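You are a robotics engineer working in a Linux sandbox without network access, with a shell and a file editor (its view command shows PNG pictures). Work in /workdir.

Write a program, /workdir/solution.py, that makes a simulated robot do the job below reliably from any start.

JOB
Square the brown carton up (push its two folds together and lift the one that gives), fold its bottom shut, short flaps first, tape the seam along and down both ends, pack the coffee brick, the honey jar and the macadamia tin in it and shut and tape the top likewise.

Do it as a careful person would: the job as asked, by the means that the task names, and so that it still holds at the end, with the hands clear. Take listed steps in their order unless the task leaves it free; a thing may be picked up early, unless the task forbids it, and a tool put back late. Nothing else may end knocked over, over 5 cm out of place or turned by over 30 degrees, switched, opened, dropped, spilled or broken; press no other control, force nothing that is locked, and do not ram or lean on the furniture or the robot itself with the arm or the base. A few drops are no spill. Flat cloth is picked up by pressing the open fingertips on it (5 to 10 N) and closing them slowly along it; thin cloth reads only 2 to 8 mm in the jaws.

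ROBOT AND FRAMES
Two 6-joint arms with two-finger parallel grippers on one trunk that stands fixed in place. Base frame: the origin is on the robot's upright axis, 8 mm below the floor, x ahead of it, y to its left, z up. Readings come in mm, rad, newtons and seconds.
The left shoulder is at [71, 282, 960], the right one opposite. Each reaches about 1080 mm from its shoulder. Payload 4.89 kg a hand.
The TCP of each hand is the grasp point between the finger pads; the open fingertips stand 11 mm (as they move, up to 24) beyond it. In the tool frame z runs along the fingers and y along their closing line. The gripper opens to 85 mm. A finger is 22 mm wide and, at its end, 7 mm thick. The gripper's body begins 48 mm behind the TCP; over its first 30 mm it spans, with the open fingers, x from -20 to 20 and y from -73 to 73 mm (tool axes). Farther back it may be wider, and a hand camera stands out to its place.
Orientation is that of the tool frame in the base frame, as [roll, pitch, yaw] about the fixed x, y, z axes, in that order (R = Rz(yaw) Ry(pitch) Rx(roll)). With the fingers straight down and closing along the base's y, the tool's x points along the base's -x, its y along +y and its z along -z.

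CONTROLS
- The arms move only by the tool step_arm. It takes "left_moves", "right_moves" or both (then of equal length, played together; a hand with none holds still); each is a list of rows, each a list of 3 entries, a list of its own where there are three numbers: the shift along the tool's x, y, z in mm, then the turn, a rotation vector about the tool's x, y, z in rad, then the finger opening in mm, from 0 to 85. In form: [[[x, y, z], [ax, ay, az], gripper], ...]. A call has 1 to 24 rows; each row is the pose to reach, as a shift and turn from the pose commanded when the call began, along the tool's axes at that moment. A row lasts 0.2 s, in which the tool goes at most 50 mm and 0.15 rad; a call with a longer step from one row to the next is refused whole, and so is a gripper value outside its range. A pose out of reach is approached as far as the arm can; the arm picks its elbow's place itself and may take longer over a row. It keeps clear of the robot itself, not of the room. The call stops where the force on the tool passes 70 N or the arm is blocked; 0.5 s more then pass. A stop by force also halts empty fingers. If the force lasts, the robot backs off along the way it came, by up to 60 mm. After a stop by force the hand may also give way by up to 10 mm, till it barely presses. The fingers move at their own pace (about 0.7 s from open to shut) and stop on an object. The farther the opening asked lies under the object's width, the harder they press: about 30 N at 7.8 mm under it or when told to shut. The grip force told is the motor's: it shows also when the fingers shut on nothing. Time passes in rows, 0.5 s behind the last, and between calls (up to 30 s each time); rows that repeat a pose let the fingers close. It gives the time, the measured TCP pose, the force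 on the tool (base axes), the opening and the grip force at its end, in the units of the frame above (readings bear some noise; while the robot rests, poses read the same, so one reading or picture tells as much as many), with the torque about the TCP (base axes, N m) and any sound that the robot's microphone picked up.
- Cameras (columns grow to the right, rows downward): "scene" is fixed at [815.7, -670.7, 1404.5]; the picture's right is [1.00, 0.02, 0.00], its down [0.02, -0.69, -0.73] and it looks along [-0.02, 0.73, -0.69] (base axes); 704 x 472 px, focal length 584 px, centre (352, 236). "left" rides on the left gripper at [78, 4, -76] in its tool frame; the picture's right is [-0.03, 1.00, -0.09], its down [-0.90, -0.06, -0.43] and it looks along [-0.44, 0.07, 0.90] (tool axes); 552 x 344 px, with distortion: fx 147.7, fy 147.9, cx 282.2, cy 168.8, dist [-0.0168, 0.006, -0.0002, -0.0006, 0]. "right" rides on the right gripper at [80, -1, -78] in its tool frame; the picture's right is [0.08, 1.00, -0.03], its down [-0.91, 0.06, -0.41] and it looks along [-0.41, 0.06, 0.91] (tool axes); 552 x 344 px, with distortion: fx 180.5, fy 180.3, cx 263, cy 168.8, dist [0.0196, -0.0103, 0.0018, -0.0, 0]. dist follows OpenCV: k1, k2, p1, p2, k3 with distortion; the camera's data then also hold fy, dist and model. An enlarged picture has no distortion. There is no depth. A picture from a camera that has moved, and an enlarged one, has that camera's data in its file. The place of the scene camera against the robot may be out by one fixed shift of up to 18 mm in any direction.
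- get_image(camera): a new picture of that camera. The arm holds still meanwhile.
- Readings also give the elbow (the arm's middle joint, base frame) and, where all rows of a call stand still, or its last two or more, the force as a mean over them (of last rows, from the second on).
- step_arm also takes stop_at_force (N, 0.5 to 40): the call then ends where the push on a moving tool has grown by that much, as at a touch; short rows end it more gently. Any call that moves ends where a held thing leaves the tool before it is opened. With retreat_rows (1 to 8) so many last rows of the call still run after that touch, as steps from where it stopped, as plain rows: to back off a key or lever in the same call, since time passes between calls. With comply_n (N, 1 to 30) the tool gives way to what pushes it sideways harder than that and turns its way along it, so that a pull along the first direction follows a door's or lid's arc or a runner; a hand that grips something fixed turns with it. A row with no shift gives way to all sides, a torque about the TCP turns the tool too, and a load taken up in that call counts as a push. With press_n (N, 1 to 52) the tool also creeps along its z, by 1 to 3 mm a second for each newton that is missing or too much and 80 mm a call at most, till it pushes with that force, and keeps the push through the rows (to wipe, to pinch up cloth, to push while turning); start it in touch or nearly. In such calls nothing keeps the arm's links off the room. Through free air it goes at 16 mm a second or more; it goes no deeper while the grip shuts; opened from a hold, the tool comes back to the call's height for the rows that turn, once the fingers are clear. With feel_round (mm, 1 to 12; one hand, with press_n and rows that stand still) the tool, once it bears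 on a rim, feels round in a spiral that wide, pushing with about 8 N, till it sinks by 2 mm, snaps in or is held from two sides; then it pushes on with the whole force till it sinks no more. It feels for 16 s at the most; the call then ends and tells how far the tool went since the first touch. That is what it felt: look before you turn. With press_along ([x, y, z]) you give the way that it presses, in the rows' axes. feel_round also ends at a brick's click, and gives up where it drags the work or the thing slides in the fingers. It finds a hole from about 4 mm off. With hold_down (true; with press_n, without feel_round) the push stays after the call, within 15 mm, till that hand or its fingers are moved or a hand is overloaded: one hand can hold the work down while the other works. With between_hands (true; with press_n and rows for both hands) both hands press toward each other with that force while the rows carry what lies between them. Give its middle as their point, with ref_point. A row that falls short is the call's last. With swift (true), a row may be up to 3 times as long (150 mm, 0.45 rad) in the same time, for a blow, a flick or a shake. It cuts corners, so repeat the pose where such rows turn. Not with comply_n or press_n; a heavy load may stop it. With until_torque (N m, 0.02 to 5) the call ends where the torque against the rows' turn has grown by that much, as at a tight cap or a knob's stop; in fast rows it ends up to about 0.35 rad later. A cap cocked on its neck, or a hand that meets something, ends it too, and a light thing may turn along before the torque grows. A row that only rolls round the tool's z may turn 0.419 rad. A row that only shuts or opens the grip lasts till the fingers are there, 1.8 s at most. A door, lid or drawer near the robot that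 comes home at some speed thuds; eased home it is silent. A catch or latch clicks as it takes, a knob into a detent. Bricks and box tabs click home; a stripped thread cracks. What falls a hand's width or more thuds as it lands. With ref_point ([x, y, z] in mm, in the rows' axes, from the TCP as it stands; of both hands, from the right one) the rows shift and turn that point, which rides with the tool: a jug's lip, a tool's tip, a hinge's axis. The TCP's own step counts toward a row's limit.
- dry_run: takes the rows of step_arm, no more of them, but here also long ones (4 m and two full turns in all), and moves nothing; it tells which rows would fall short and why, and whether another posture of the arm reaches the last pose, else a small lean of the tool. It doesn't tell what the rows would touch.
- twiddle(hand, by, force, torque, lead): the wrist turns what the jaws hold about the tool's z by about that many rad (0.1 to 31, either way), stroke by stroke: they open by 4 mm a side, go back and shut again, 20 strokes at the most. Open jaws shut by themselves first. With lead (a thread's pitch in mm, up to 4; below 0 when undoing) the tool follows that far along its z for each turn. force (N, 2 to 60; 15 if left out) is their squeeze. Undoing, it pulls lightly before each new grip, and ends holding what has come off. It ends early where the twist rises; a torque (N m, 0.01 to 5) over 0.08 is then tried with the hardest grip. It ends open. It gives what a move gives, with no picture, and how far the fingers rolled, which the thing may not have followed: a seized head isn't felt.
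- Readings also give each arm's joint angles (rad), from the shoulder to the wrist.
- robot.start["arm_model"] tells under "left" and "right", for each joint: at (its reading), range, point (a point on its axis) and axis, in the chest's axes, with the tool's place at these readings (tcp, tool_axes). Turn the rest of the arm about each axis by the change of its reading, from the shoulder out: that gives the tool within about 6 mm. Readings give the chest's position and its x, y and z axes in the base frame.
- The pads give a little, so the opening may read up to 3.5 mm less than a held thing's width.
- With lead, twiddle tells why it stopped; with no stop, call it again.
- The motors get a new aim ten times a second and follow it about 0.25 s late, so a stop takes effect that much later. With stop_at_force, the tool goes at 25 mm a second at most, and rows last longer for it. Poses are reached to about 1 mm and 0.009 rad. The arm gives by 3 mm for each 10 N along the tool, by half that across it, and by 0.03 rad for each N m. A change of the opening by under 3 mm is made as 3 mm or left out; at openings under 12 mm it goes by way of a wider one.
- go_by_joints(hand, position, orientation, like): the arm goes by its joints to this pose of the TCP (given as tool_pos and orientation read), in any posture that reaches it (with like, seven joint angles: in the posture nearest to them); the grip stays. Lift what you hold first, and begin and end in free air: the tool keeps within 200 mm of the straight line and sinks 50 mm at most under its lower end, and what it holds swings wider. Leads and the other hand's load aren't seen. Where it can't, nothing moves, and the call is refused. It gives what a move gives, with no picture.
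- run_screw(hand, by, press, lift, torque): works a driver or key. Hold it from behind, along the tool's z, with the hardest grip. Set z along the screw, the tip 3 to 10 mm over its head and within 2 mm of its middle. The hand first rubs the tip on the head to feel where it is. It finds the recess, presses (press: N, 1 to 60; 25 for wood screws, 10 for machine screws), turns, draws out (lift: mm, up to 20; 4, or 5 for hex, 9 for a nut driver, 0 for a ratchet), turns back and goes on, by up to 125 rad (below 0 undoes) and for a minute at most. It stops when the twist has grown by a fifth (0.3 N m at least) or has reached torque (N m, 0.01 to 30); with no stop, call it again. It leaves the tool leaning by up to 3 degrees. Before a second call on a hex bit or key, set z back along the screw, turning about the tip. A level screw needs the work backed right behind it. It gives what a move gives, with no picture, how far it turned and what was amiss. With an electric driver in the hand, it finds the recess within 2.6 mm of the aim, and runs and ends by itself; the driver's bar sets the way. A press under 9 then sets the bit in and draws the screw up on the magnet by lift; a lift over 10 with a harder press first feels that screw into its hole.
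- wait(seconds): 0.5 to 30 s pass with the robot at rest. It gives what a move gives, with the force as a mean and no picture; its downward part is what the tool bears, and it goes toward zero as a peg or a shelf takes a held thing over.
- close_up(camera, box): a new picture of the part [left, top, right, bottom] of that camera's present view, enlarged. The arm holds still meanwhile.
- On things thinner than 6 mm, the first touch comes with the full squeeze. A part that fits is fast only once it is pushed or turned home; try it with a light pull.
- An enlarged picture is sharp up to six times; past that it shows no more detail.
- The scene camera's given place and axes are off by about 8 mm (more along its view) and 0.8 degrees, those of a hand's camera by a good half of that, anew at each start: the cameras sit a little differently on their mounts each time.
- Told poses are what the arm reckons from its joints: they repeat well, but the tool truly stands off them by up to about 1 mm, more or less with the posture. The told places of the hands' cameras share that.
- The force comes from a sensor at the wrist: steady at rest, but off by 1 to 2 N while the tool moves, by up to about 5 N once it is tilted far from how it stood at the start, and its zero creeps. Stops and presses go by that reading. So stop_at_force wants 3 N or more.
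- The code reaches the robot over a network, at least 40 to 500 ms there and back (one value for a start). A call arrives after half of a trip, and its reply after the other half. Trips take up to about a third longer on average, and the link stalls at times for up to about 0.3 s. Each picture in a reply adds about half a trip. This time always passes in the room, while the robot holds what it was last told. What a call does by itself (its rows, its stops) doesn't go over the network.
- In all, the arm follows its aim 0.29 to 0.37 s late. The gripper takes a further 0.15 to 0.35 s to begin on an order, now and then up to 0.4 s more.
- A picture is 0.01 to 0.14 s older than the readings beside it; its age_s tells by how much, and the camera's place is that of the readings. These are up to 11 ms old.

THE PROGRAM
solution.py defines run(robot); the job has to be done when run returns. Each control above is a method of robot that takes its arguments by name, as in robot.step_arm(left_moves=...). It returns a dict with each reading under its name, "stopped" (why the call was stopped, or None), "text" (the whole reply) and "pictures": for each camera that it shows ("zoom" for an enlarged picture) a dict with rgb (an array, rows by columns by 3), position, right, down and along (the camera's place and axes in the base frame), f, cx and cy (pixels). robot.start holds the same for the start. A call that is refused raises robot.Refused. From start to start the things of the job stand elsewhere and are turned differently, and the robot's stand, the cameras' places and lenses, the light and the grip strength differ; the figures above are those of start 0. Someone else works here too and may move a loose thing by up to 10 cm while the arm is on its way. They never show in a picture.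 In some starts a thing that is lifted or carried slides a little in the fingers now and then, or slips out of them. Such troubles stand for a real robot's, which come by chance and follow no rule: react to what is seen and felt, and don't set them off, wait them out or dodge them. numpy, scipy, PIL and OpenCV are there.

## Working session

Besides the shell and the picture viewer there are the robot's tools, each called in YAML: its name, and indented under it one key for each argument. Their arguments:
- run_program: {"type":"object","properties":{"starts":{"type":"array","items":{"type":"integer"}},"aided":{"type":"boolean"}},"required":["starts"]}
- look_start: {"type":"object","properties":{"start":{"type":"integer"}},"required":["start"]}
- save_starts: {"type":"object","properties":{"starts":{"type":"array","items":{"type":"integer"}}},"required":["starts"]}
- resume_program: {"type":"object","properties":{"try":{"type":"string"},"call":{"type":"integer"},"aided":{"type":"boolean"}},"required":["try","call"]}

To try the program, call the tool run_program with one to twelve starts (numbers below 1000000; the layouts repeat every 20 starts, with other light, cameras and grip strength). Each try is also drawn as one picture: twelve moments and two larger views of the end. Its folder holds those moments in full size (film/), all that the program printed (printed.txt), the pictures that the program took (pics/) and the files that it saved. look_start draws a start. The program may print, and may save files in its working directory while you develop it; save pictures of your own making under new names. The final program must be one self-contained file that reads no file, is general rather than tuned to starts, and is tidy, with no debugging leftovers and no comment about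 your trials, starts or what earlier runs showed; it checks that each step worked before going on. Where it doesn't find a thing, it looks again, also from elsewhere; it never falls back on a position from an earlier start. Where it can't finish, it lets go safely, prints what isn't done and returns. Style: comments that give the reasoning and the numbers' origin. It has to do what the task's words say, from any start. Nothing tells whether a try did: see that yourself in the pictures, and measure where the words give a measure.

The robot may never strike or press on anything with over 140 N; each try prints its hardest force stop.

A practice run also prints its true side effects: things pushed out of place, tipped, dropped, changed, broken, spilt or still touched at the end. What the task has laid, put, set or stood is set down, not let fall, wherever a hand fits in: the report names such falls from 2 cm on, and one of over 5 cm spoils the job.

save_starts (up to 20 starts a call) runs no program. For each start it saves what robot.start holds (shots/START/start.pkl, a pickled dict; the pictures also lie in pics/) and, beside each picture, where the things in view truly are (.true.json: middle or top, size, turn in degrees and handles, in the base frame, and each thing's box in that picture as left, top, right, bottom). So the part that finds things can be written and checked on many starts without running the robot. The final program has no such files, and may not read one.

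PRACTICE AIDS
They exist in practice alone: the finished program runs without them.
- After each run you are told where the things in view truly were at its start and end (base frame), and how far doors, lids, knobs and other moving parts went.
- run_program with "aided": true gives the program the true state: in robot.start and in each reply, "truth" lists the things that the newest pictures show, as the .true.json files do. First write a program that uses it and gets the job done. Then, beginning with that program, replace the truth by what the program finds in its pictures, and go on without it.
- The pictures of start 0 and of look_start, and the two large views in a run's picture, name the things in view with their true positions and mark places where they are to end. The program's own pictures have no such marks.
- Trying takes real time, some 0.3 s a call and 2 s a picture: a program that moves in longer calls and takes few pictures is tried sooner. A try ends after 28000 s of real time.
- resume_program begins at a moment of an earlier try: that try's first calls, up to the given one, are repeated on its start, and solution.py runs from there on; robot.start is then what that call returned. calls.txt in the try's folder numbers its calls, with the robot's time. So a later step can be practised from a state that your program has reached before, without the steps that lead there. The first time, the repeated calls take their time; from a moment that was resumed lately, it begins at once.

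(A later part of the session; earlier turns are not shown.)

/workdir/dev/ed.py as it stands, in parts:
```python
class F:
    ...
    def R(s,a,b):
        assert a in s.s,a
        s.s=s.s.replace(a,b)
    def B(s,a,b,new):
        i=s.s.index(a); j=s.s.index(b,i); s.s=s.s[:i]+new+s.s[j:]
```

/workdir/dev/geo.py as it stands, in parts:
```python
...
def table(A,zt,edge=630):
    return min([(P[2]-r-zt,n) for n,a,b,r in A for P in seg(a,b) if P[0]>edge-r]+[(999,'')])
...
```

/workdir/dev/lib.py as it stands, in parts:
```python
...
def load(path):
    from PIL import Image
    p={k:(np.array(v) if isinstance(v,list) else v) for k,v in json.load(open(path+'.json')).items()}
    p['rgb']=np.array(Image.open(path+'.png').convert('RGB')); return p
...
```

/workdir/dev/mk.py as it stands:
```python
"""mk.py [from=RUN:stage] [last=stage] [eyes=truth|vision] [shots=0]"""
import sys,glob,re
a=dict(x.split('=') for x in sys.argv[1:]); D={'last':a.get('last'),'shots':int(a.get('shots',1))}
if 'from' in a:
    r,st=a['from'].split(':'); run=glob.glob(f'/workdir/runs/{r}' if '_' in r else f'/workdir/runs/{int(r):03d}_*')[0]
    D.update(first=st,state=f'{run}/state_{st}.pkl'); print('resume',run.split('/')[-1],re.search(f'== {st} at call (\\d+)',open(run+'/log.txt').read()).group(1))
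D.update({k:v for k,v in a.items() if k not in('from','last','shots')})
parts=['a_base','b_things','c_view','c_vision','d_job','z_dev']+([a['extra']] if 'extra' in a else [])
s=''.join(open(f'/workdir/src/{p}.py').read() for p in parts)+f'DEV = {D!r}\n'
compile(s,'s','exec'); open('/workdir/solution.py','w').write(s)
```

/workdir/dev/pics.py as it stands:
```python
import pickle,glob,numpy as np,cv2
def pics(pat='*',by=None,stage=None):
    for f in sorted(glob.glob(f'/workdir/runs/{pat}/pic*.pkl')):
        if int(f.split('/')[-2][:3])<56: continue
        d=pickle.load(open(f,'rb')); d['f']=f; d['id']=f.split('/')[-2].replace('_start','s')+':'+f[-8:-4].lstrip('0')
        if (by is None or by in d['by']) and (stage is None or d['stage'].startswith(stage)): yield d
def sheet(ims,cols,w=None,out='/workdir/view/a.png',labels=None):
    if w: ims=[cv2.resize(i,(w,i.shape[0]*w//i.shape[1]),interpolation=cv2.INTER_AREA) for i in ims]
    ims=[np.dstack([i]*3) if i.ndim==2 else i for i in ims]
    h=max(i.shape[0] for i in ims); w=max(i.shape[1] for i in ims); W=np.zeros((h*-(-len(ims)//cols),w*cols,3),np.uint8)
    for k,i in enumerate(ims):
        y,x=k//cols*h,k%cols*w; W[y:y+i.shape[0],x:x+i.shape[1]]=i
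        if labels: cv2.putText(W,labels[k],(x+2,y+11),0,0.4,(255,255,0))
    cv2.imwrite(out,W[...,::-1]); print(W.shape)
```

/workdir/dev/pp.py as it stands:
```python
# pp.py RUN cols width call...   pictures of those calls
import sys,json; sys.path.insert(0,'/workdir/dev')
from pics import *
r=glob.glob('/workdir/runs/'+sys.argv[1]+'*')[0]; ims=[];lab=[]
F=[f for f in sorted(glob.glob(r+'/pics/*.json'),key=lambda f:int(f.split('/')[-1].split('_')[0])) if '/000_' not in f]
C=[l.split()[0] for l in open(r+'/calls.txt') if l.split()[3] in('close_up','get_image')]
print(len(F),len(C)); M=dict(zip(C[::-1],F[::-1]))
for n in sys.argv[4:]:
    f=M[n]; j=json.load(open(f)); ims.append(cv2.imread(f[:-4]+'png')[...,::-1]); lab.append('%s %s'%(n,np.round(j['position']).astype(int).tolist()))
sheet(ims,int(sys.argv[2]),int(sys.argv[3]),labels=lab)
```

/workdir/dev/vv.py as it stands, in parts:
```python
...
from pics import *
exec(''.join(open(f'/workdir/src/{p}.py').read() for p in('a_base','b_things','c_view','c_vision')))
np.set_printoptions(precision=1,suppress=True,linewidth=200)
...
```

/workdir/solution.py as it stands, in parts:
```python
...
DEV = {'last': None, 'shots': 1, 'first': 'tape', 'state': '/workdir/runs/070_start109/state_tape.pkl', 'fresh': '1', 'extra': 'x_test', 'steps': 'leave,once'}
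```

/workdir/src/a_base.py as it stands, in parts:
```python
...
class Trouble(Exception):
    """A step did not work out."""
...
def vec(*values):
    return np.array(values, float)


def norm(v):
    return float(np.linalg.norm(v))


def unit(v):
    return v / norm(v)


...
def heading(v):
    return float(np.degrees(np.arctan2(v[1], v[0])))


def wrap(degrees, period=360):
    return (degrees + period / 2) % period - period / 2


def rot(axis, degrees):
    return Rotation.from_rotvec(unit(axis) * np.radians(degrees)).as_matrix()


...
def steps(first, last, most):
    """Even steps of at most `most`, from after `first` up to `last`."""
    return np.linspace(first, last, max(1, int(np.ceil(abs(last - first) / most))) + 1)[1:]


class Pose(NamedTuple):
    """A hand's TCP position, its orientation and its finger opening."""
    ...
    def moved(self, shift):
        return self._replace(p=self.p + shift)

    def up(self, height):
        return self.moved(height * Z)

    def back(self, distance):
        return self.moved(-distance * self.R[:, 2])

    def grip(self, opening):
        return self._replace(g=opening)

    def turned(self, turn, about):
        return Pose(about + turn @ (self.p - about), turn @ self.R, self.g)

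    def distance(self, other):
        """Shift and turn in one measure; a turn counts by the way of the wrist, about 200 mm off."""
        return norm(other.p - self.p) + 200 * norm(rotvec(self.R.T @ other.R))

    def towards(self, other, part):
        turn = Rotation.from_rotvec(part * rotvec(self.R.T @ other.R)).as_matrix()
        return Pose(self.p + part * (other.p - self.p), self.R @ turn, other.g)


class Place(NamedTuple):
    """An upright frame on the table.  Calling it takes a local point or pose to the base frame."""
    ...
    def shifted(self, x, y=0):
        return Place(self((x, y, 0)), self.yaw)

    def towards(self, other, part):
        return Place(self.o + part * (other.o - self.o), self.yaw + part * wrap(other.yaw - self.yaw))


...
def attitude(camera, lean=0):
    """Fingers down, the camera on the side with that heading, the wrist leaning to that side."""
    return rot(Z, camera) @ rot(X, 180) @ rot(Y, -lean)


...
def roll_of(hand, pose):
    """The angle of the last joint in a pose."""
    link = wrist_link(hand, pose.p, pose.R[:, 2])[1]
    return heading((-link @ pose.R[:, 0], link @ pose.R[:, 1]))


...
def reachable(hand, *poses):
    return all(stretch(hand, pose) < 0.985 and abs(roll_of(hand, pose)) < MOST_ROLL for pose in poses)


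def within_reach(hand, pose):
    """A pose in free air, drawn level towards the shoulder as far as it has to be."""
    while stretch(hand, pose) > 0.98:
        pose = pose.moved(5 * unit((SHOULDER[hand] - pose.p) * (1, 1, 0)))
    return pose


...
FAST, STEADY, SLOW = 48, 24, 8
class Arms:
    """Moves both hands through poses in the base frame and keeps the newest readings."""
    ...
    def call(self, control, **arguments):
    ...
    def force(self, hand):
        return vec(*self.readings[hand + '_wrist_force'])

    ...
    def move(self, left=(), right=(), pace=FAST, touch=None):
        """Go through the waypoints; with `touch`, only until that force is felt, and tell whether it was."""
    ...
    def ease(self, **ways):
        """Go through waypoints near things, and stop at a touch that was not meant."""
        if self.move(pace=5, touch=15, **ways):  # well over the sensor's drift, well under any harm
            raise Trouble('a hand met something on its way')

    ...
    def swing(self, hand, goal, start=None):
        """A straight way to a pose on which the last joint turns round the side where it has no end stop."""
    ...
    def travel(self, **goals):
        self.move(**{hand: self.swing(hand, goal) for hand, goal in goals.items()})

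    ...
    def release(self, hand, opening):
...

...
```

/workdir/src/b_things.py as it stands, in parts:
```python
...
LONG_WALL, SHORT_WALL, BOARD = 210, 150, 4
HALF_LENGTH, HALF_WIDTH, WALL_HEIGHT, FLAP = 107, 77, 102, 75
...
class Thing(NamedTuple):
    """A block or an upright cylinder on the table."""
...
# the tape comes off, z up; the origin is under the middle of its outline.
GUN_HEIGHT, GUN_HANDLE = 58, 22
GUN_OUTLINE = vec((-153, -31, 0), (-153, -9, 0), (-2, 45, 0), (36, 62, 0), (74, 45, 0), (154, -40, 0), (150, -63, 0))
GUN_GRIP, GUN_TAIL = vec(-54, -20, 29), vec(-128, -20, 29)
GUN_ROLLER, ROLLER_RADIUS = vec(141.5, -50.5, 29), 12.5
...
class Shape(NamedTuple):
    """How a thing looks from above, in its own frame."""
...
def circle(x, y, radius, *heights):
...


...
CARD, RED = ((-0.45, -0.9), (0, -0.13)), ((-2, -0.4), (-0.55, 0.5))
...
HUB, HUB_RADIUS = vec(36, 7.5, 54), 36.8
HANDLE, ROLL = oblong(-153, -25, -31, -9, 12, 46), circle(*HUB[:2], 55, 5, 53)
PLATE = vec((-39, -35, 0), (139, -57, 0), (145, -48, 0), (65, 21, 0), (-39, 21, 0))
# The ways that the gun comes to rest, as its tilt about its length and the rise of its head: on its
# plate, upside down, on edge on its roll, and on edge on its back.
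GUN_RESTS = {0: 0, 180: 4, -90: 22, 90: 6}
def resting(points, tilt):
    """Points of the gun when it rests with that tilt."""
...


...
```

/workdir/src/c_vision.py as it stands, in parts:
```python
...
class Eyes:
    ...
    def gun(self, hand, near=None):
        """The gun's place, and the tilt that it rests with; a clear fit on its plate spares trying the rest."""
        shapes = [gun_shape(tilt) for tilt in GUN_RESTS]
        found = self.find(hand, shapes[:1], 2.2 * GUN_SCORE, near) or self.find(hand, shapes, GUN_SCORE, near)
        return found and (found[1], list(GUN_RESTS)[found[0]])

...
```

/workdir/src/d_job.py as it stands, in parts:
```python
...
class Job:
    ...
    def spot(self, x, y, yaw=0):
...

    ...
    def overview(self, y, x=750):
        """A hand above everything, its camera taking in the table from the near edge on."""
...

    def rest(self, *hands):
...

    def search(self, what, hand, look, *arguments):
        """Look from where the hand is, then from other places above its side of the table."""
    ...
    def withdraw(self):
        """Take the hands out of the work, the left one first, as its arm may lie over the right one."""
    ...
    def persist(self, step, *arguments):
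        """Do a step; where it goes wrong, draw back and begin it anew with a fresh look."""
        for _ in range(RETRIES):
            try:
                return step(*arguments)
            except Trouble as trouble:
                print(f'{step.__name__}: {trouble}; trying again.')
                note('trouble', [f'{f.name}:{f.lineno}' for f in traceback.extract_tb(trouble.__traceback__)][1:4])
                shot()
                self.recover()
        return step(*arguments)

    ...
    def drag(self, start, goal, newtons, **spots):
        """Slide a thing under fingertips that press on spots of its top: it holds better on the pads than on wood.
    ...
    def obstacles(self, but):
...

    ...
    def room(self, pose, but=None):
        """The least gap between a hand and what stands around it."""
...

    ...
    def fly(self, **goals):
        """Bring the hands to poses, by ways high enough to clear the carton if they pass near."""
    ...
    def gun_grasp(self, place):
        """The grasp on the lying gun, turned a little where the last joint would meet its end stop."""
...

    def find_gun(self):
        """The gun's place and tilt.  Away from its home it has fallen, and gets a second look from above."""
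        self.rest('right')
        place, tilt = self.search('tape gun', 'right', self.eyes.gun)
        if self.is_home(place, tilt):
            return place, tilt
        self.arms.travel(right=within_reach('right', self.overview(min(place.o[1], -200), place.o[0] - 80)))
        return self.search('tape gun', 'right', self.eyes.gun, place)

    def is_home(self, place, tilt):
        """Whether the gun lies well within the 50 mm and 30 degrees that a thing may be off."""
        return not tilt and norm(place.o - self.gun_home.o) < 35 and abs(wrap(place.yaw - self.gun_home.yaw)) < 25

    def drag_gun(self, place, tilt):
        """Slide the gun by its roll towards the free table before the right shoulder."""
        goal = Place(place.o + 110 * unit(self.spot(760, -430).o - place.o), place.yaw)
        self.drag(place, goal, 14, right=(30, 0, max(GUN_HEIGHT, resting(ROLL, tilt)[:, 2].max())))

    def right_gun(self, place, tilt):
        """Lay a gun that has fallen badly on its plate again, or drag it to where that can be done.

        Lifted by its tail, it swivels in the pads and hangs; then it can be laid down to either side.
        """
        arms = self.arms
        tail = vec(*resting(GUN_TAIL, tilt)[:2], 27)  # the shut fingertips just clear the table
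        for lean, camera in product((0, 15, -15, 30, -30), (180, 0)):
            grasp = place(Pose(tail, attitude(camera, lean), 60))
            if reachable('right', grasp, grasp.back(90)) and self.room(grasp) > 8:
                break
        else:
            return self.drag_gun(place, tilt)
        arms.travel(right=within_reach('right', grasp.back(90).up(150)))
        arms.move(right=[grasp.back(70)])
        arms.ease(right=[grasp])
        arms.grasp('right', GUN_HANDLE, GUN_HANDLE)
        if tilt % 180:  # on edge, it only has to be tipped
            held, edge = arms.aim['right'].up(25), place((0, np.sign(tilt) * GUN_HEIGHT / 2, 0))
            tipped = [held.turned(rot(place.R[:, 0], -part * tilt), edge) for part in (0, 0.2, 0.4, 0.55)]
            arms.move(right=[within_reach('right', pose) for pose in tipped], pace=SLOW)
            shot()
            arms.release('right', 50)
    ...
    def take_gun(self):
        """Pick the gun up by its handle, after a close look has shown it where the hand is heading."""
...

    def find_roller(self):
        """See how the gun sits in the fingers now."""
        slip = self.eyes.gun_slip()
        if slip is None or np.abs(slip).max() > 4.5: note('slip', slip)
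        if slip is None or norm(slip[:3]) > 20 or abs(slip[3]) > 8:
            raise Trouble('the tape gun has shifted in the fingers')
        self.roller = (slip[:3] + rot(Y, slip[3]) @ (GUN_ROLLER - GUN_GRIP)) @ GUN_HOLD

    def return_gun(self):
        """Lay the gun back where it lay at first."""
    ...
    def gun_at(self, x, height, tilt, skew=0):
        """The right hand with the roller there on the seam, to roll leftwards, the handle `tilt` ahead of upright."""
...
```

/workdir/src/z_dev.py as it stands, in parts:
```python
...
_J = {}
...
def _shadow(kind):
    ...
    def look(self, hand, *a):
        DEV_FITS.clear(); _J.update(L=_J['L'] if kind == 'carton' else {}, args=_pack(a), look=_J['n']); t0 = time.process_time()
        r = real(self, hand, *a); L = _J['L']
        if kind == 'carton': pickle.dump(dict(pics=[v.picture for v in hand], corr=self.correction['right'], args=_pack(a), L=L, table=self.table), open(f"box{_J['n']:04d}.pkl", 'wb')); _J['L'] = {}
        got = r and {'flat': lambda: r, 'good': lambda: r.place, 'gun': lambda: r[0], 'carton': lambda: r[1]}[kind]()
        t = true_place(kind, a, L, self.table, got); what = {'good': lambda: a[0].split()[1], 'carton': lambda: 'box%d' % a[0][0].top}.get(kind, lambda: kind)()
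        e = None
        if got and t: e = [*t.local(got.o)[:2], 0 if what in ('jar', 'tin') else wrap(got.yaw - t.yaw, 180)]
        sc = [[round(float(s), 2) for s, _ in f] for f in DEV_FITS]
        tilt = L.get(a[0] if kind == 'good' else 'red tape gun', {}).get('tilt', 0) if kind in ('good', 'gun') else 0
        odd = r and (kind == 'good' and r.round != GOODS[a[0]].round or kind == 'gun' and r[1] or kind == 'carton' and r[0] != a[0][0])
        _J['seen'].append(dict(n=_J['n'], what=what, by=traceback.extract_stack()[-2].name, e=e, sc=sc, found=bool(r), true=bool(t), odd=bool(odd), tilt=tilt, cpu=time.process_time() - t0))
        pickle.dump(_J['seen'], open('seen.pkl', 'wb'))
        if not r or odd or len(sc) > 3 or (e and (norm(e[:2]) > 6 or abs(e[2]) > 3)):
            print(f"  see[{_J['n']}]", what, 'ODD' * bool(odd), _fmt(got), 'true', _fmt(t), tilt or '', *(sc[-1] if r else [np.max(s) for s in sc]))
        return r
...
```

```bash
cd /workdir; for r in runs/05[1-79]* runs/06[2-7]* runs/070*; do f=$r/log.txt; [ -s $r/printed.txt ] && f=$r/printed.txt; n=$(wc -l < $r/calls.txt); echo -n "$(basename $r | sed 's/_start/s/')($n): "; grep -hE "trouble|FAIL|is empty|shifted" $f 2>/dev/null | sed -E "s/\|.*//; s/; trying again.//; s/:[0-9]+//g; s/the (left|right) hand is empty/\1-empty/; s/trouble //; s/'//g" | cut -c1-90 | tr '\n' ';'; echo; done | grep -v ": $"; ls -d runs/05[1-79]* runs/06[2-7]* runs/070* | wc -l
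```

```text
052s0(13): FAIL Trouble(the carton is nowhere to be seen) [survey, search];
052s11(360): 281 pack_good ease ;307 pack_good ease ;333 pack_good ease ;FAIL Trouble(a hand met something on its way) [pack, persist, pack_good, ease];
053s0(205): FAIL Trouble(a pose is out of reach) [cut_tape, move];
053s2(169): 114 quarter_turn clasp ;132 quarter_turn find_carton ;150 quarter_turn find_carton ;FAIL Trouble(the carton does not stand as it should) [stand_up, persist, quarter_turn, fin;
053s3(160): FAIL Slipped(right-empty) [lay_tape, travel, move, check_holds];
056s5(218): tape: the tape gun has shifted in the fingers; trying again;214 tape lay_tape take_gun find_roller ;FAIL ValueError(matmul: Input operand 1 does not have enough dimensions (has 0, gufunc cor;
056s6(547): pack_good: left-empty; trying again;332 pack_good take move check_holds ;
056s7(552): put_aside: left-empty; trying again;60 put_aside take move check_holds ;
057s11(227): 176 fold_flaps slide_to clasp ;191 fold_flaps slide_to clasp ;206 fold_flaps slide_to clasp ;FAIL Trouble(the carton is not between the hands) [persist, fold_flaps, slide_to, clasp];
057s3(109): 60 put_aside take ;76 put_aside take ;92 put_aside take ;FAIL Trouble(the honey jar is not where it was) [clear_table, persist, put_aside, take];
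057s5(237): tape: right-empty; trying again;212 tape lay_tape move check_holds ;220 tape lay_tape take_gun right_gun ;228 tape lay_tape take_gun right_gun ;FAIL Trouble(the tape gun is out of reach) [persist, tape, lay_tape, take_gun, right_gun];
059s5(312): 230 tape lay_tape take_gun ;249 tape lay_tape take_gun ;268 tape lay_tape take_gun ;FAIL Trouble(the tape gun is not where it was) [persist, tape, lay_tape, take_gun];
062s11(590): pack_good: left-empty; trying again;417 pack_good take move check_holds ;
062s12(583): put_aside: left-empty; trying again;42 put_aside take grasp set_grip move check_holds ;
062s2(541): pack_good: left-empty; trying again;343 pack_good take grasp set_grip move check_holds ;pack_good: left-empty; trying again;413 pack_good fly move check_holds ;458 pack_good ;499 pack_good put_aside take ;FAIL Trouble(the macadamia tin cannot be grasped where it is) [pack, persist, pack_good, p;
062s3(430): 351 pack_good put_aside take ease ;377 pack_good put_aside take ease ;403 pack_good put_aside take ease ;FAIL Trouble(a hand met something on its way) [pack, persist, pack_good, put_aside, take, ;
063s3(406): 345 pack_good put_aside drag_good ;365 pack_good put_aside drag_good ;385 pack_good put_aside drag_good ;FAIL Trouble(the coffee brick cannot be grasped where it is) [pack, persist, pack_good, pu;
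064s3(481): pack_good: left-empty; trying again;409 pack_good take move check_holds ;
065s14(605): put_aside: left-empty; trying again;76 put_aside take grasp set_grip move check_holds ;tape: the tape gun has shifted in the fingers; trying again;232 tape lay_tape take_gun find_roller ;
065s15(668): put_aside: left-empty; trying again;46 put_aside take grasp set_grip move check_holds ;pack_good: left-empty; trying again;354 pack_good fly move check_holds ;pack_good: left-empty; trying again;385 pack_good take move check_holds ;pack_good: left-empty; trying again;444 pack_good take move check_holds ;
065s16(542): 418 pack_good ;459 pack_good put_aside drag_good ;500 pack_good put_aside drag_good ;FAIL Trouble(the macadamia tin cannot be grasped where it is) [pack, persist, pack_good, p;
066s22(689): pack_good: left-empty;364 pack_good take grasp ;pack_good: left-empty;406 pack_good put_aside take ;pack_good: left-empty;508 pack_good take move ;
067s107(543): tape: right-empty;
067s108(583): pack_good: left-empty;
070s109(670): tape: right-empty;tape: right-empty;
070s113(587): put_aside: left-empty;
55bash: runs/051_start0/calls.txt: No such file or directory
bash: runs/051_start11/calls.txt: No such file or directory
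```

```bash
cd /workdir && cat dev/ed.py && PYTHONPATH=dev python3 - <<'E'
from ed import F
with F('d_job') as f:
    f.B('    def drag_gun(self, place, tilt):','    def take_gun(self):','''    def right_gun(self, place, tilt):
        """Bring a gun that lies badly one step nearer to lying on its plate on the free table."""
        bed = self.spot(820, -480, 78 if tilt == 180 else 20)  # at 78 degrees it lies square to the arm
        if tilt == 180 and norm(place.o - bed.o) < 40 and abs(wrap(place.yaw - bed.yaw)) < 12:
            return self.lead_gun([place(tail_grasp(tilt, 0, lean).moved(vec(x, 0, z))) for x, z, lean in SOMERSAULT])
        there = Place(bed.o, place.yaw)
        places = [place.towards(there, part / 5) for part in range(5)]
        places += [there.towards(bed, part / 10) for part in range(11)]
        way = self.sliding_way(places, tilt)
        if tilt % 180 and len(way) == len(places):  # on edge, it only has to be tipped past its balance
            edge = bed((0, np.sign(tilt) * GUN_HEIGHT / 2, 0))
            way += [way[-1].up(25).turned(rot(bed.R[:, 0], -part * tilt), edge) for part in (0, 0.2, 0.4, 0.55)]
        if len(way) > 3 and way[0].distance(way[-1]) > 30:
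            return self.lead_gun(way)
        roll = resting(ROLL, tilt)  # the tail cannot be grasped, so the roll is dragged
        goal = Place(place.o + 110 * unit(bed.o - place.o), place.yaw)
        self.drag(place, goal, 14, right=(*roll.mean(axis=0)[:2], roll[:, 2].max() + 4))

    def sliding_way(self, places, tilt):
        """The hand's poses as it slides the gun through the places, in the grasp that gets farthest."""
        roll = resting(ROLL, tilt)
        head = Thing('roll', 110, 110, roll[:, 2].max(), True, places[0].shifted(*roll.mean(axis=0)[:2]))
        ways = []
        for lean, camera in product((0, -15, 15, -30, 30, -45), (180, 0)):
            grasp = tail_grasp(tilt, camera, lean)
            way = [places[0](grasp).back(70)]
            if reachable('right', way[0]) and self.room(places[0](grasp), also=[head]) > 8:
                for pose in (place(grasp) for place in places):
                    past_end_stop = abs(roll_of('right', pose) - roll_of('right', way[-1])) > 90
                    if past_end_stop or not reachable('right', pose) or self.room(pose) < 5:
                        break
                    way.append(pose)
            ways.append(way[1:])
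        return max(ways, key=len)

    def lead_gun(self, way):
        """Grasp the gun's tail in the first pose, lead it through the others and let go."""
        arms, grasp = self.arms, way[0]
        self.fly(right=within_reach('right', grasp.back(70).up(150)))
        arms.move(right=[grasp.back(70)])
        arms.ease(right=[grasp])
        arms.grasp('right', GUN_HANDLE, GUN_HANDLE)
        arms.move(right=[within_reach('right', pose.up(3).grip(0)) for pose in way], pace=1.5 * SLOW)
        arms.release('right', 55)
        away = arms.aim['right'].back(40)
        arms.move(right=[within_reach('right', pose) for pose in (away, away.up(130))], pace=1.5 * SLOW)

''')
    f.R('''        for _ in range(5):
            grasp = self.gun_grasp(place)
            if tilt or not grasp or abs''','''        for _ in range(7):  # at worst it is dragged twice, slid, turned over and slid again
            grasp = self.gun_grasp(place)
            if tilt or not grasp or abs''')
    f.R('''    def room(self, pose, but=None):''','''    def room(self, pose, but=None, also=()):''')
    f.R('''        gaps = [thing.distance(points[heights < thing.height + 10]).min(initial=99) for thing in self.obstacles(but)]
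''','''        gaps = [thing.distance(points[heights < thing.height + 10]).min(initial=99)
                for thing in (*self.obstacles(but), *also)]
''')
    f.R('''        arms.move(right=[gun_at(-end - 20, crease - 45, 32, 14)], pace=SLOW)
''','''        self.cut = 'snap' in arms.heard
        arms.move(right=[gun_at(-end - 20, crease - 45, 32, 14)], pace=SLOW)
''')
    f.R('''        if 'snap' not in arms.heard:
            raise Trouble('the tape is not cut')
        self.cut = True
''','''        self.cut = 'snap' in arms.heard  # where the blade missed, the tape parts as it is drawn out
        if not self.cut:
            raise Trouble('the tape is not cut')
''')
    f.R('''class Job:
''','''def tail_grasp(tilt, camera, lean):
    """The fingers round the end of the resting gun's handle; shut, their tips just clear the table."""
    return Pose(vec(*resting(GUN_TAIL, tilt)[:2], 28), attitude(camera, lean), 60)


# An upturned gun goes head under heels, as (shift ahead, lift, lean) of the hand at its tail.  A weak grip
# lets it swivel and a strong one does not; with the hand swung this far, it ends 20 degrees past plumb
# in either.  The tail comes down outside the 283 mm arc round the roller, so the roller trails.
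SOMERSAULT = ((0, 0, -45), (15, 90, -45), (70, 200, -45), (130, 270, -45), (130, 295, -20), (40, 295, 20),
              (-45, 285, 70), (-20, 256, 70), (80, 236, 70), (150, 200, 70), (210, 140, 55), (250, 65, 30), (260, 0, 15))


class Job:
''')
E
cat > src/x_test.py <<'E'

def gunlog(*a):
    j = _J['job']; r = j.arms.call('get_image', camera='right'); t = [t for t in r['truth'] if 'gun' in t['name']]
    r = j.arms.call('get_image', camera='scene'); t += [t for t in r['truth'] if 'gun' in t['name']]
    P = j.arms.pose('right'); s = ''
    if t: t = t[0]; d = unit(vec(*t['centre']) - t['handles'][0]); s = f"gun {vec(*t['centre']).astype(int)} head {heading(d):.0f} down {np.degrees(np.arcsin(-d[2])):.0f} tilt {t['tilt']}"
    print(_J['n'], *a, f"g{j.arms.readings['right_gripper_force']:.0f}", j.arms.force('right').round().astype(int), s)
_move = Arms.move
def _logged(self, left=(), right=(), **k):
    if _J.get('log') and 'right' in self.holding and len(right) == len(SOMERSAULT):
        for i, p in enumerate(right):
            _move(self, right=[p], **k)
            if i in (3, 6, 7, 8, 9, 10, 11, 12): gunlog(i)
        return
    return _move(self, left, right, **k)
Arms.move = _logged
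_lead = Job.lead_gun
def lead(self, way): print(_J['n'], 'lead', len(way)); _lead(self, way)
Job.lead_gun = lead
def step(f): setattr(Job, f.__name__, f)
@step
def log(self): _J['log'] = not _J.get('log')
@step
def leave(self): self.arms.aim['left'] = self.arms.pose('left'); self.pinned = False; self.withdraw()
@step
def home(self): self.persist(self.take_gun); self.return_gun(); gunlog('home')
@step
def upturn(self):
    place, tilt = self.find_gun(); bed = self.spot(820, -480, 78)
    self.lead_gun(self.sliding_way([place.towards(bed, p / 8) for p in range(9)], 0)); place, tilt = self.find_gun()
    self.lead_gun([place(tail_grasp(0, 0, lean).moved(vec(x, 0, z))) for x, z, lean in SOMERSAULT])
@step
def drops(self):
    arms = self.arms; crease = self.crease; top, end = crease + BOARD / 2 + ROLLER_RADIUS, HALF_LENGTH + BOARD / 2 + ROLLER_RADIUS; g = self.gun_at
    for d in DEV['drops'].split(','):
        self.persist(self.take_gun); k, t = d[0], float(d[1:]); wait = g(200, 150, -35); above = self.gun_grasp(self.gun_home).grip(0).back(100).up(170)
        if k == 'a': arms.travel(right=([above] + arms.swing('right', wait, above))[int(t)])
        else:
            arms.travel(right=wait)
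            if k == 'b': arms.move(right=[wait.towards(g(end + 25, crease - 45, -48), t)])
            if k == 'c': arms.move(right=[wait.towards(g(140, top + 40, -20), t)])
            if k == 'd': arms.move(right=[g(140, top + 40, -20), g(140, top + 40, -20).towards(g(-end - 20, top + 40, 20), t)])
        arms.release('right', 40); arms.call('wait', seconds=1); self.withdraw(); gunlog('DROP', d)
E
python3 dev/mk.py from=070_start109:tape fresh=1 extra=x_test steps=leave,log,home,log,drops,home drops=a6,a4,b1
```

```text
class F:
    def __init__(s,n): s.p=n if '/' in n else f'/workdir/src/{n}.py'; s.s=open(s.p).read()
    def __enter__(s): return s
    def __exit__(s,e,*a):
        if not e: open(s.p,'w').write(s.s)
    def R(s,a,b):
        assert a in s.s,a
        s.s=s.s.replace(a,b)
    def B(s,a,b,new):
        i=s.s.index(a); j=s.s.index(b,i); s.s=s.s[:i]+new+s.s[j:]
resume 070_start109 0
```

resume_program:
  try: "070_start109"
  call: 398
  aided: true

```text
start 109: the program ran to its end; ended at 1691 s after 586 calls; force stops 0; side effects: none; picture: runs/074_start109/film.png
truly, at the start (base frame, mm): coffee brick middle [1003.0, 124.0, 756.0], turned -148.0 degrees; brown carton inside top [792.0, -203.0, 810.0], turned -114.0 degrees; honey jar middle [800.0, -45.0, 764.0], turned 7.0 degrees; macadamia tin middle [802.0, 78.0, 760.0], turned 44.0 degrees; brown carton back bottom flap middle [690.0, -322.0, 742.0], turned to 0.0 degrees (shut 90.0, open 0.0); brown carton right bottom flap middle [681.0, -351.0, 735.0], turned to -0.0 degrees (shut 90.0, open 0.0); brown carton front bottom flap middle [752.0, -185.0, 733.0], turned to 0.0 degrees (shut 90.0, open 0.0); brown carton left bottom flap middle [768.0, -159.0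, 739.0], turned to 0.0 degrees (shut 90.0, open 0.0); brown carton back wall middle [771.0, -358.0, 742.0], turned to 178.0 degrees (shut 90.0, open 0.0)
truly, at the end (base frame, mm): brown carton middle [743.0, -65.0, 858.0], turned -57.0 degrees; brown carton inside top [808.0, -24.0, 902.0], turned -57.0 degrees; brown carton left bottom flap middle [771.0, 35.0, 904.0], turned to 90.0 degrees (shut 90.0, open 0.0); brown carton left wall middle [750.0, 67.0, 858.0], turned to 90.4 degrees (shut 90.0, open 0.0); brown carton back bottom flap middle [840.0, -2.0, 908.0], turned to 90.3 degrees (shut 90.0, open 0.0); brown carton back wall middle [872.0, 19.0, 858.0], turned to 89.6 degrees (shut 90.0, open 0.0); brown carton front bottom flap middle [776.0, -44.0, 908.0], turned to 90.3 degrees (shut 90.0, open 0.0); brown carton left top flap middle [750.0, 67.0, 773.0], turned to 0.0 degrees (shut 90.0, open 0.0); brown carton right bottom flap middle [845.0, -81.0, 904.0], turned to 90.0 degrees (shut 90.0, open 0.0); red tape gun middle [892.0, -652.0, 760.0], turned 16.0 degrees; brown carton back top flap middle [872.0, 19.0, 769.0], turned to -0.0 degrees (shut 90.0, open 0.0); brown carton right wall middle [866.0, -113.0, 858.0], turned to 90.4 degrees (shut 90.0, open 0.0)
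truly, parts that move: brown carton back bottom flap turns from 90 (shut) to 0 (open) degrees: 0 at the start, 0 to 90.3 on the way, 90.3 at the end; brown carton right bottom flap turns from 90 (shut) to 0 (open) degrees: -0 at the start, -0 to 90 on the way, 90 at the end; brown carton front bottom flap turns from 90 (shut) to 0 (open) degrees: 0 at the start, 0 to 90.3 on the way, 90.3 at the end; brown carton left bottom flap turns from 90 (shut) to 0 (open) degrees: 0 at the start, 0 to 90 on the way, 90 at the end; brown carton back wall turns from 90 (shut) to 0 (open) degrees: 178 at the start, 89.6 to 178 on the way, 89.6 at the end; brown carton left wall turns from 90 (shut) to 0 (open) degrees: 90.4 at the start, 90.4 to 90.4 on the way, 90.4 at the end; brown carton left top flap turns from 90 (shut) to 0 (open) degrees: 0 at the start, 0 to 0 on the way, 0 at the end; brown carton back top flap turns from 90 (shut) to 0 (open) degrees: 0.1 at the start, -0 to 0.1 on the way, -0 at the end
```

```bash
cd /workdir && cat $(ls -d runs/* | tail -1)/log.txt | cut -c1-140
```

```text
== leave at call 218 t=699.9
== log at call 225 t=715.3
== home at call 225 t=715.3
  see[233] gun ODD (845,-316,-20) true (844,-313,-20) 175 0.25 0.69 0.33 0.26
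  see[241] gun ODD (844,-313,-21) true (844,-310,-21) 175 0.22 0.72 0.38 0.36
241 lead 16
  see[257] gun ODD (818,-482,78) true (816,-483,78) 176 0.21 0.71 0.23 0.31
  see[265] gun ODD (818,-482,78) true (816,-483,78) 176 0.21 0.74 0.22 0.32
265 lead 13
275 3 g44 [ 2  0 -3] gun [ 843 -357 1031] head 67 down -3 tilt 177
280 6 g44 [ 2 -1 -3] gun [ 766 -705  931] head -77 down 65 tilt 68
283 7 g44 [ 1 -2 -3] gun [ 771 -682  903] head -77 down 65 tilt 67
286 8 g44 [ 1 -1 -3] gun [ 793 -584  883] head -77 down 65 tilt 67
289 9 g43 [ 3  1 11] gun [ 801 -538  865] head -87 down 52 tilt 53
292 10 g44 [ 1 -1  2] gun [ 807 -509  829] head -91 down 30 tilt 30
295 11 g44 [ 0 -1  2] gun [ 814 -479  785] head -92 down 10 tilt 10
298 12 g44 [-4 -6 29] gun [ 818 -469  764] head -92 down -6 tilt 6
306 lead 16
338 home g0 [ 1 -1  0] gun [ 892 -651  760] head 26 down -0 tilt 0
== log at call 338 t=910.0
== drops at call 338 t=910.0
  [352]  ['heard: thud']
362 DROP a6 g0 [ 0 -1  0] gun [ 915 -306  758] head 118 down -4 tilt 176
  see[370] gun ODD (915,-304,129) true (915,-306,129) 176 0.22 0.68 0.25 0.31
  see[378] gun ODD (917,-304,129) true (915,-306,129) 176 0.16 0.69 0.28 0.3
378 lead 16
  see[394] gun ODD (818,-480,78) true (815,-480,78) 176 0.19 0.72 0.22 0.32
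  see[402] gun ODD (818,-481,78) true (815,-480,78) 176 0.21 0.73 0.23 0.31
402 lead 13
  [407] stopped in row 9 (right hand): the held thing left the tool; the commanded pose is now the measured  
take_gun: the right hand is empty; trying again.
407 trouble take_gun:1487 right_gun:1437 lead:1775 | th90 b:90,90,90,90 t:0,?,?,-0 
  see[423] gun ODD (795,-485,78) true (795,-486,78) 176 0.22 0.72 0.22 0.32
  see[431] gun ODD (794,-487,78) true (793,-486,78) 176 0.21 0.73 0.24 0.34
431 lead 13
447 lead 16
  [479]  ['heard: thud']
482 DROP a4 g0 [1 0 0] gun [ 947 -613  780] head 136 down -10 tilt 90
  see[490] gun ODD (945,-612,136) true (947,-613,136) 90 0.13 0.24 0.59 0.33
  see[498] gun ODD (946,-614,136) true (947,-613,136) 90 0.3 0.3 0.71 0.48
510 dragged (946,-614,136) (870,-534,136) | th90 b:90,90,90,90 t:0,1,?,-0 
  see[518] gun ODD (950,-618,129) true (953,-619,129) 90 0.14 0.24 0.59 0.38
  see[526] gun ODD (951,-618,129) true (953,-619,129) 90 0.34 0.3 0.72 0.46
538 dragged (951,-618,129) (876,-539,129) | th90 b:90,90,90,90 t:0,1,?,-0 
  see[550] gun ODD (987,-590,137) true (923,-572,126) 90 0.17 0.33 0.29 0.32
  see[562] gun ODD (928,-563,140) true (923,-572,126) 90 0.35 0.28 0.43 0.37
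574 dragged (928,-563,140) (841,-496,140) | th90 b:90,90,90,90 t:0,1,1,-0 
  see[586] gun ODD (1024,-611,-40) true (844,-498,125) 90 0.18 0.28 0.3 0.37
  see[598] gun  None true (844,-498,125) 90 0.16 0.12 0.12 0.12 0.17 0.24 0.25 0.23 0.24
  see[606] gun ODD (976,-695,-55) true (844,-498,125) 90 0.17 0.28 0.71 0.61
606 lead 20
take_gun: the right hand is empty; trying again.
610 trouble take_gun:1487 right_gun:1446 lead:1775 | th90 b:90,90,90,90 t:0,?,?,-0 
  see[626] gun ODD (831,-485,125) true (832,-485,124) 90 0.3 0.29 0.71 0.47
  see[634] gun ODD (831,-485,125) true (832,-485,124) 90 0.36 0.29 0.7 0.43
634 lead 20
670 DROP b1 g0 [1 0 1] gun [ 854 -236  818] head -159 down 59 tilt 90
== home at call 670 t=1467.7
  see[682] gun ODD (905,-176,-142) true (854,-236,-159) 90 0.28 0.34 0.32 0.42
  see[694] gun ODD (1038,-221,12) true (854,-236,-159) 90 0.2 0.29 0.25 0.3
694 lead 20
take_gun: a hand met something on its way; trying again.
697 trouble take_gun:1487 right_gun:1446 lead:1775 | th90 b:90,90,90,90 t:0,1,1,-0 R-1,2,6
  see[714] gun ODD (918,-236,-164) true (922,-233,-165) 90 0.12 0.18 0.56 0.32
  see[722] gun ODD (920,-235,-164) true (922,-233,-165) 90 0.12 0.31 0.66 0.45
732 dragged (920,-235,-164) (878,-337,-164) | th90 b:90,90,90,90 t:0,1,1,? 
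  see[740] gun ODD (877,-330,-163) true (879,-327,-163) 90 0.14 0.23 0.6 0.44
  see[748] gun ODD (877,-329,-162) true (879,-327,-163) 90 0.13 0.31 0.65 0.44
748 lead 7
  see[763] gun ODD (821,-482,-179) true (823,-481,-180) 90 0.12 0.31 0.7 0.48
  see[771] gun ODD (822,-482,-180) true (823,-481,-180) 90 0.14 0.29 0.64 0.45
771 lead 20
804 home g0 [1 0 1] gun [ 892 -652  760] head 26 down -0 tilt 0
== end at call 804 t=1690.7
```

```bash
cd /workdir; python3 - <<'E'
exec(open('dev/vv.py').read())
ims=[];lab=[]
for n in (545,550,557,562,581,586,593,598,604,606,677,689):
    d=pickle.load(open(f'runs/074_start109/pic{n:04d}.pkl','rb')); ims.append(d['pic']['rgb']); lab.append(f"{n} {np.round(d['pic']['position']).astype(int)}")
sheet(ims,4,300,labels=lab)
E
sed -n '/^def match/,/^def gun_slip/p' src/c_vision.py; grep -n "MOST_SHIFT =\|_SCORE.* =" src/*.py
```

```text
(564, 1200, 3)
src/c_vision.py:3:MOST_SHIFT = 125  # how far from its last place a thing is looked for; someone may move it by 100 mm
src/c_vision.py:7:CARD_SCORE, FLAT_SCORE, GUN_SCORE, GOOD_SCORE = 0.2, 0.23, 0.28, 0.48
```

View /workdir/view/a.png

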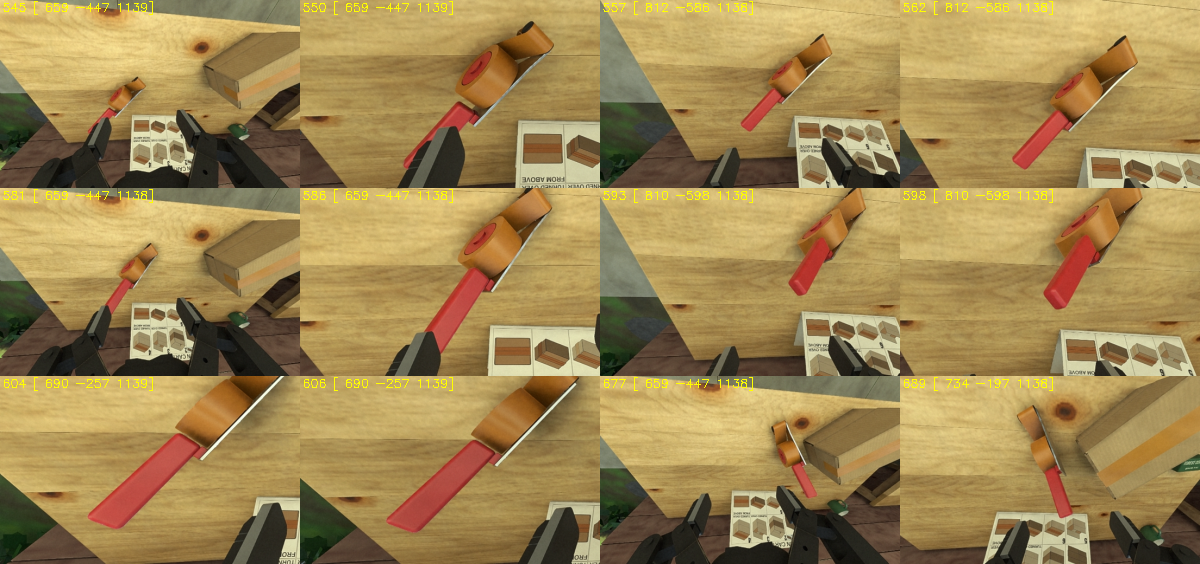

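```bash
cd /workdir && PYTHONPATH=dev python3 - <<'E'
from ed import F
with F('b_things') as f:
    i=f.s.index('# The ways that the gun comes to rest')
    f.s=f.s[:i]+'''ROLLER = circle(*GUN_ROLLER[:2], ROLLER_RADIUS, 5, 53)


class Lie(NamedTuple):
    """A way that the gun comes to rest.  Calling it tells where points of the gun are then."""
    tilt: float  # about its length
    rise: float  # of its head

    def __call__(self, points):
        turn = rot(Y, -self.rise) @ rot(X, self.tilt)
        middle, lowest = turn @ (GUN_HEIGHT / 2 * Z), (np.vstack([HANDLE, ROLL, PLATE]) @ turn[2]).min()
        return points @ turn.T - (*middle[:2], lowest)


# On its plate, upside down, on edge on its back, and on edge on its roll, where it balances at any slope.
GUN_LIES = [Lie(0, 0), Lie(180, 4), Lie(90, 6)] + [Lie(-90, rise) for rise in range(22, -60, -16)]


def gun_shape(lie):
    if lie.tilt == 0:
        red, other = [HANDLE, circle(*HUB[:2], HUB_RADIUS, HUB[2])], [ROLL[30:]]
    elif lie.tilt == 180:  # the plate hides most of the hub and the roll
        red, other = [np.minimum(HANDLE, (-39, 0, 46)), vec((4, 22, 4), (67, 22, 4), (36, 42, 4))], [PLATE, ROLL[1:14]]
    else:
        red, other = [HANDLE], [ROLL, ROLLER]
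    return Shape(52, 360, list(map(lie, red)), list(map(lie, other)), RED)
'''
    f.R('vec(-128, -20, 29)','vec(-122, -20, 29)')
with F('c_vision') as f:
    f.R("The gun's place, and the tilt that it rests with;","The gun's place and lie;")
    f.R('[gun_shape(tilt) for tilt in GUN_RESTS]','[gun_shape(lie) for lie in GUN_LIES]')
    f.R('list(GUN_RESTS)[found[0]]','GUN_LIES[found[0]]')
with F('z_dev') as f:
    f.R("kind == 'gun' and r[1] or","kind == 'gun' and r[1].tilt or")
    f.R("*(sc[-1] if r else","*([tuple(r[1]), max(map(max, sc[-5:]))] if r and kind == 'gun' else sc[-1] if r else")
with F('d_job') as f:
    f.B('def tail_grasp','# An upturned gun','''def gun_hold(lie, camera, lean):
    """A grasp to move a fallen gun by: the top of its roll if it is on edge, else its tail, just off the table."""
    if lie.tilt % 180:
        return Pose(lie(ROLL.mean(axis=0)), attitude(camera, lean), 85).back(36)
    return Pose(vec(*lie(GUN_TAIL)[:2], 27), attitude(camera, lean), 60)


''')
    f.B('    def find_gun(self):','    def take_gun(self):','''    def find_gun(self):
        """The gun's place and lie.  Away from its home it has fallen, and is looked at until two looks agree."""
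        self.rest('right')
        place, lie = self.search('tape gun', 'right', self.eyes.gun)
        for aside in () if self.is_home(place, lie) else (0, -70, 70):
            before, (x, y, _) = place(lie(HUB)), place.o
            self.arms.travel(right=within_reach('right', self.overview(min(y, -200) + aside, x - 60)))
            place, lie = self.search('tape gun', 'right', self.eyes.gun)
            if norm(place(lie(HUB)) - before) < 15:
                break
        return place, lie

    def is_home(self, place, lie):
        """Whether the gun lies well within the 50 mm and 30 degrees that a thing may be off."""
        return not lie.tilt and norm(place.o - self.gun_home.o) < 35 and abs(wrap(place.yaw - self.gun_home.yaw)) < 25

    def right_gun(self, place, lie):
        """Bring a gun that lies badly one step nearer to lying on its plate on the free table."""
        bed = self.spot(820, -480, 78 if lie.tilt == 180 else 20)  # at 78 degrees it lies square to the arm
        if lie.tilt == 180 and norm(place.o - bed.o) < 40 and abs(wrap(place.yaw - bed.yaw)) < 12:
            return self.lead_gun(lie, [place(gun_hold(lie, 0, lean).moved(vec(x, 0, z))) for x, z, lean in SOMERSAULT])
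        there = Place(bed.o, place.yaw)
        places = [place.towards(there, part / 5) for part in range(5)]
        places += [there.towards(bed, part / 10) for part in range(11)]
        way = self.sliding_way(lie, places)
        if lie.tilt % 180 and len(way) == len(places):  # on edge, it only has to be tipped well past its balance
            edge = bed((0, np.sign(lie.tilt) * GUN_HEIGHT / 2, 0))
            way += [way[-1].up(8).turned(rot(bed.R[:, 0], -part * lie.tilt), edge) for part in steps(0, 0.66, 0.2)]
        if len(way) > 3 and way[0].distance(way[-1]) > 30:
            return self.lead_gun(lie, way)
        # Where the fingers cannot get round it, they drag it by its roll.
        goal = Place(place.o + 110 * unit(bed.o - place.o), place.yaw)
        self.drag(place, goal, 14, right=(*lie(ROLL).mean(axis=0)[:2], lie(ROLL)[:, 2].max() + 4))

    def sliding_way(self, lie, places):
        """The hand's poses as it slides the gun through the places, in the grasp that gets farthest."""
        parts, ways = [], []
        for part in map(lie, (HANDLE, ROLLER) if lie.tilt % 180 else (ROLL,)):
            low, high = part.min(axis=0), part.max(axis=0)
            parts.append(Thing('gun', *(high - low)[:2], high[2], place=places[0].shifted(*(low + high)[:2] / 2)))
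        for lean, camera in product((0, -15, 15, -30, 30, -45), (180, 0)):
            hold = gun_hold(lie, camera, lean)
            way = [places[0](hold).back(70)]
            if reachable('right', way[0]) and self.room(places[0](hold), also=parts) > 8:
                for pose in (place(hold) for place in places):
                    past_end_stop = abs(roll_of('right', pose) - roll_of('right', way[-1])) > 90
                    if past_end_stop or not reachable('right', pose) or self.room(pose) < 5:
                        break
                    way.append(pose)
            ways.append(way[1:])
        return max(ways, key=len)

    def lead_gun(self, lie, way):
        """Grasp the fallen gun in the first pose, lead it through the others and let go."""
        arms, grasp = self.arms, way[0]
        self.fly(right=within_reach('right', grasp.back(70).up(150)))
        arms.move(right=[grasp.back(70)], pace=STEADY)
        arms.ease(right=[grasp])
        arms.grasp('right', TAPE_WIDTH if lie.tilt % 180 else GUN_HANDLE, GUN_HANDLE)
        arms.move(right=[within_reach('right', pose.up(3).grip(0)) for pose in way], pace=1.5 * SLOW)
        arms.release('right', grasp.g)
        away = arms.aim['right'].back(50)
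        arms.move(right=[within_reach('right', pose) for pose in (away, away.up(130))], pace=1.5 * SLOW)

''')
    i=f.s.index('    def take_gun(self):'); j=f.s.index('    def find_roller')
    f.s=f.s[:i]+f.s[i:j].replace('if tilt or','if lie.tilt or').replace('place, tilt','place, lie')+f.s[j:]
    f.R('(260, 0, 15))','(260, 9, 15))'); f.R('283 mm arc','277 mm arc')
with F('b_things') as f:
    f.R('GUN_HEIGHT, GUN_HANDLE = 58, 22','GUN_HEIGHT, GUN_HANDLE, TAPE_WIDTH = 58, 22, 48')
with F('x_test') as f:
    f.R("def lead(self, way): print(_J['n'], 'lead', len(way)); _lead(self, way)","def lead(self, lie, way): print(_J['n'], 'lead', len(way)); _lead(self, lie, way)")
    f.R("self.lead_gun(self.sliding_way([place.towards(bed, p / 8) for p in range(9)], 0))","self.lead_gun(tilt, self.sliding_way(tilt, [place.towards(bed, p / 8) for p in range(9)]))")
    f.R("self.lead_gun([place(tail_grasp(0, 0, lean)","self.lead_gun(tilt, [place(gun_hold(tilt, 0, lean)")
E
grep -n "TAPE_W\|resting\|GUN_RESTS" src/*.py | cut -c1-110; grep -n "^def match" src/*.py; sed -n '/^def match/,$p' src/c_view.py | head -90
```

```text
src/b_things.py:67:GUN_HEIGHT, GUN_HANDLE, TAPE_WIDTH = 58, 22, 48
src/d_job.py:703:        arms.grasp('right', TAPE_WIDTH if lie.tilt % 180 else GUN_HANDLE, GUN_HANDLE)
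src/c_view.py:141:def match(views, shape, near, reach, span, step):
def match(views, shape, near, reach, span, step):
    """The four best (score, place) of a shape, within a reach and a turn of `near`.

    An edge at another height, such as the table's, fits in one view at most, so the worst view counts most.
    """
    count = int(np.ceil(min(span, shape.period / 2) * shape.radius / (110 * step)))  # corners move 2 steps a turn
    turns = np.linspace(-1, 1, 2 * count + 1) * min(span, shape.period / 2)
    fits = np.array([fit_map(view, shape, near, reach, turns, step) for view in views])
    scores = (fits.mean(axis=0) + fits.min(axis=0)) / 2
    points, best, peaks = grid(near.o, reach, step), scores.max(axis=0), []
    for _ in range(4):
        row, column = np.unravel_index(best.argmax(), best.shape)
        peaks.append((best[row, column], Place(points[row, column], near.yaw + turns[scores[:, row, column].argmax()])))
        best[np.linalg.norm(points - points[row, column], axis=2) < 30] = -1
    return peaks


def settle(views, shape, near, reach, span):
    """The score and the exact place of a shape that lies about there."""
    coarse = 2 + shape.radius / 100
    place = match(views, shape, near, reach, span, coarse)[0][1]
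    score, place = match(views, shape, place, 12, 150 * coarse / shape.radius, 2)[0]
    return score, match(views, shape, place, 3, 200 / shape.radius, coarse / 3)[0][1]


def gun_slip(view, hand):
    """The held gun's shift and pitch out of its proper hold, in its own axes, by the dark gap round its hub."""
    R = hand.R @ GUN_HOLD.T
    points = grid(HUB - GUN_GRIP, 75, 0.5) @ R.T + hand.p
    red = view.colours(points)[..., 0]
    gaps = np.minimum(cv2.morphologyEx(np.nan_to_num(red), cv2.MORPH_BLACKHAT, np.ones((11, 11))), 0.15)
    rings = []
    for radius in range(62, 88, 3):  # in pixels; the hub looks smaller where the gun sits lower
        ring = cv2.circle(np.zeros((201, 201), np.float32), (100, 100), radius, 1 / radius, 5)
        _, score, _, corner = cv2.minMaxLoc(cv2.matchTemplate(gaps, ring, cv2.TM_CCORR))
        rings.append((score, corner[0] + 100, corner[1] + 100, radius))
    _, x, y, radius = max(rings)
    spokes = np.rint([circle(x, y, radius + out, 0) for out in range(-10, 11)]).astype(int)
    darkness = cv2.Laplacian(red, -1, ksize=9)[spokes[..., 1], spokes[..., 0]]
    seen = np.flatnonzero(np.isfinite(darkness).all(axis=0))  # a narrow lens shows only a part of the hub
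    if len(seen) < 10:
        return None
    columns, rows, _ = spokes[darkness[:, seen].argmax(axis=0), seen].T
    rays = (points[rows, columns] - view.p) @ R

    def misses(slip):
        pitch = rot(Y, slip[3])
        eye, along = ((view.p - hand.p) @ R - slip[:3]) @ pitch + GUN_GRIP - HUB, rays @ pitch
        radii = np.linalg.norm(eye - along * eye[2] / along[:, 2:], axis=1)
        return np.append(3 * (radii - HUB_RADIUS), slip / (5, 3, 3, 1.5))  # each against its usual size

    fit = least_squares(misses, np.zeros(4), loss='soft_l1')
    return fit.x if np.mean(np.abs(fit.fun) < 2) > 0.6 else None
```

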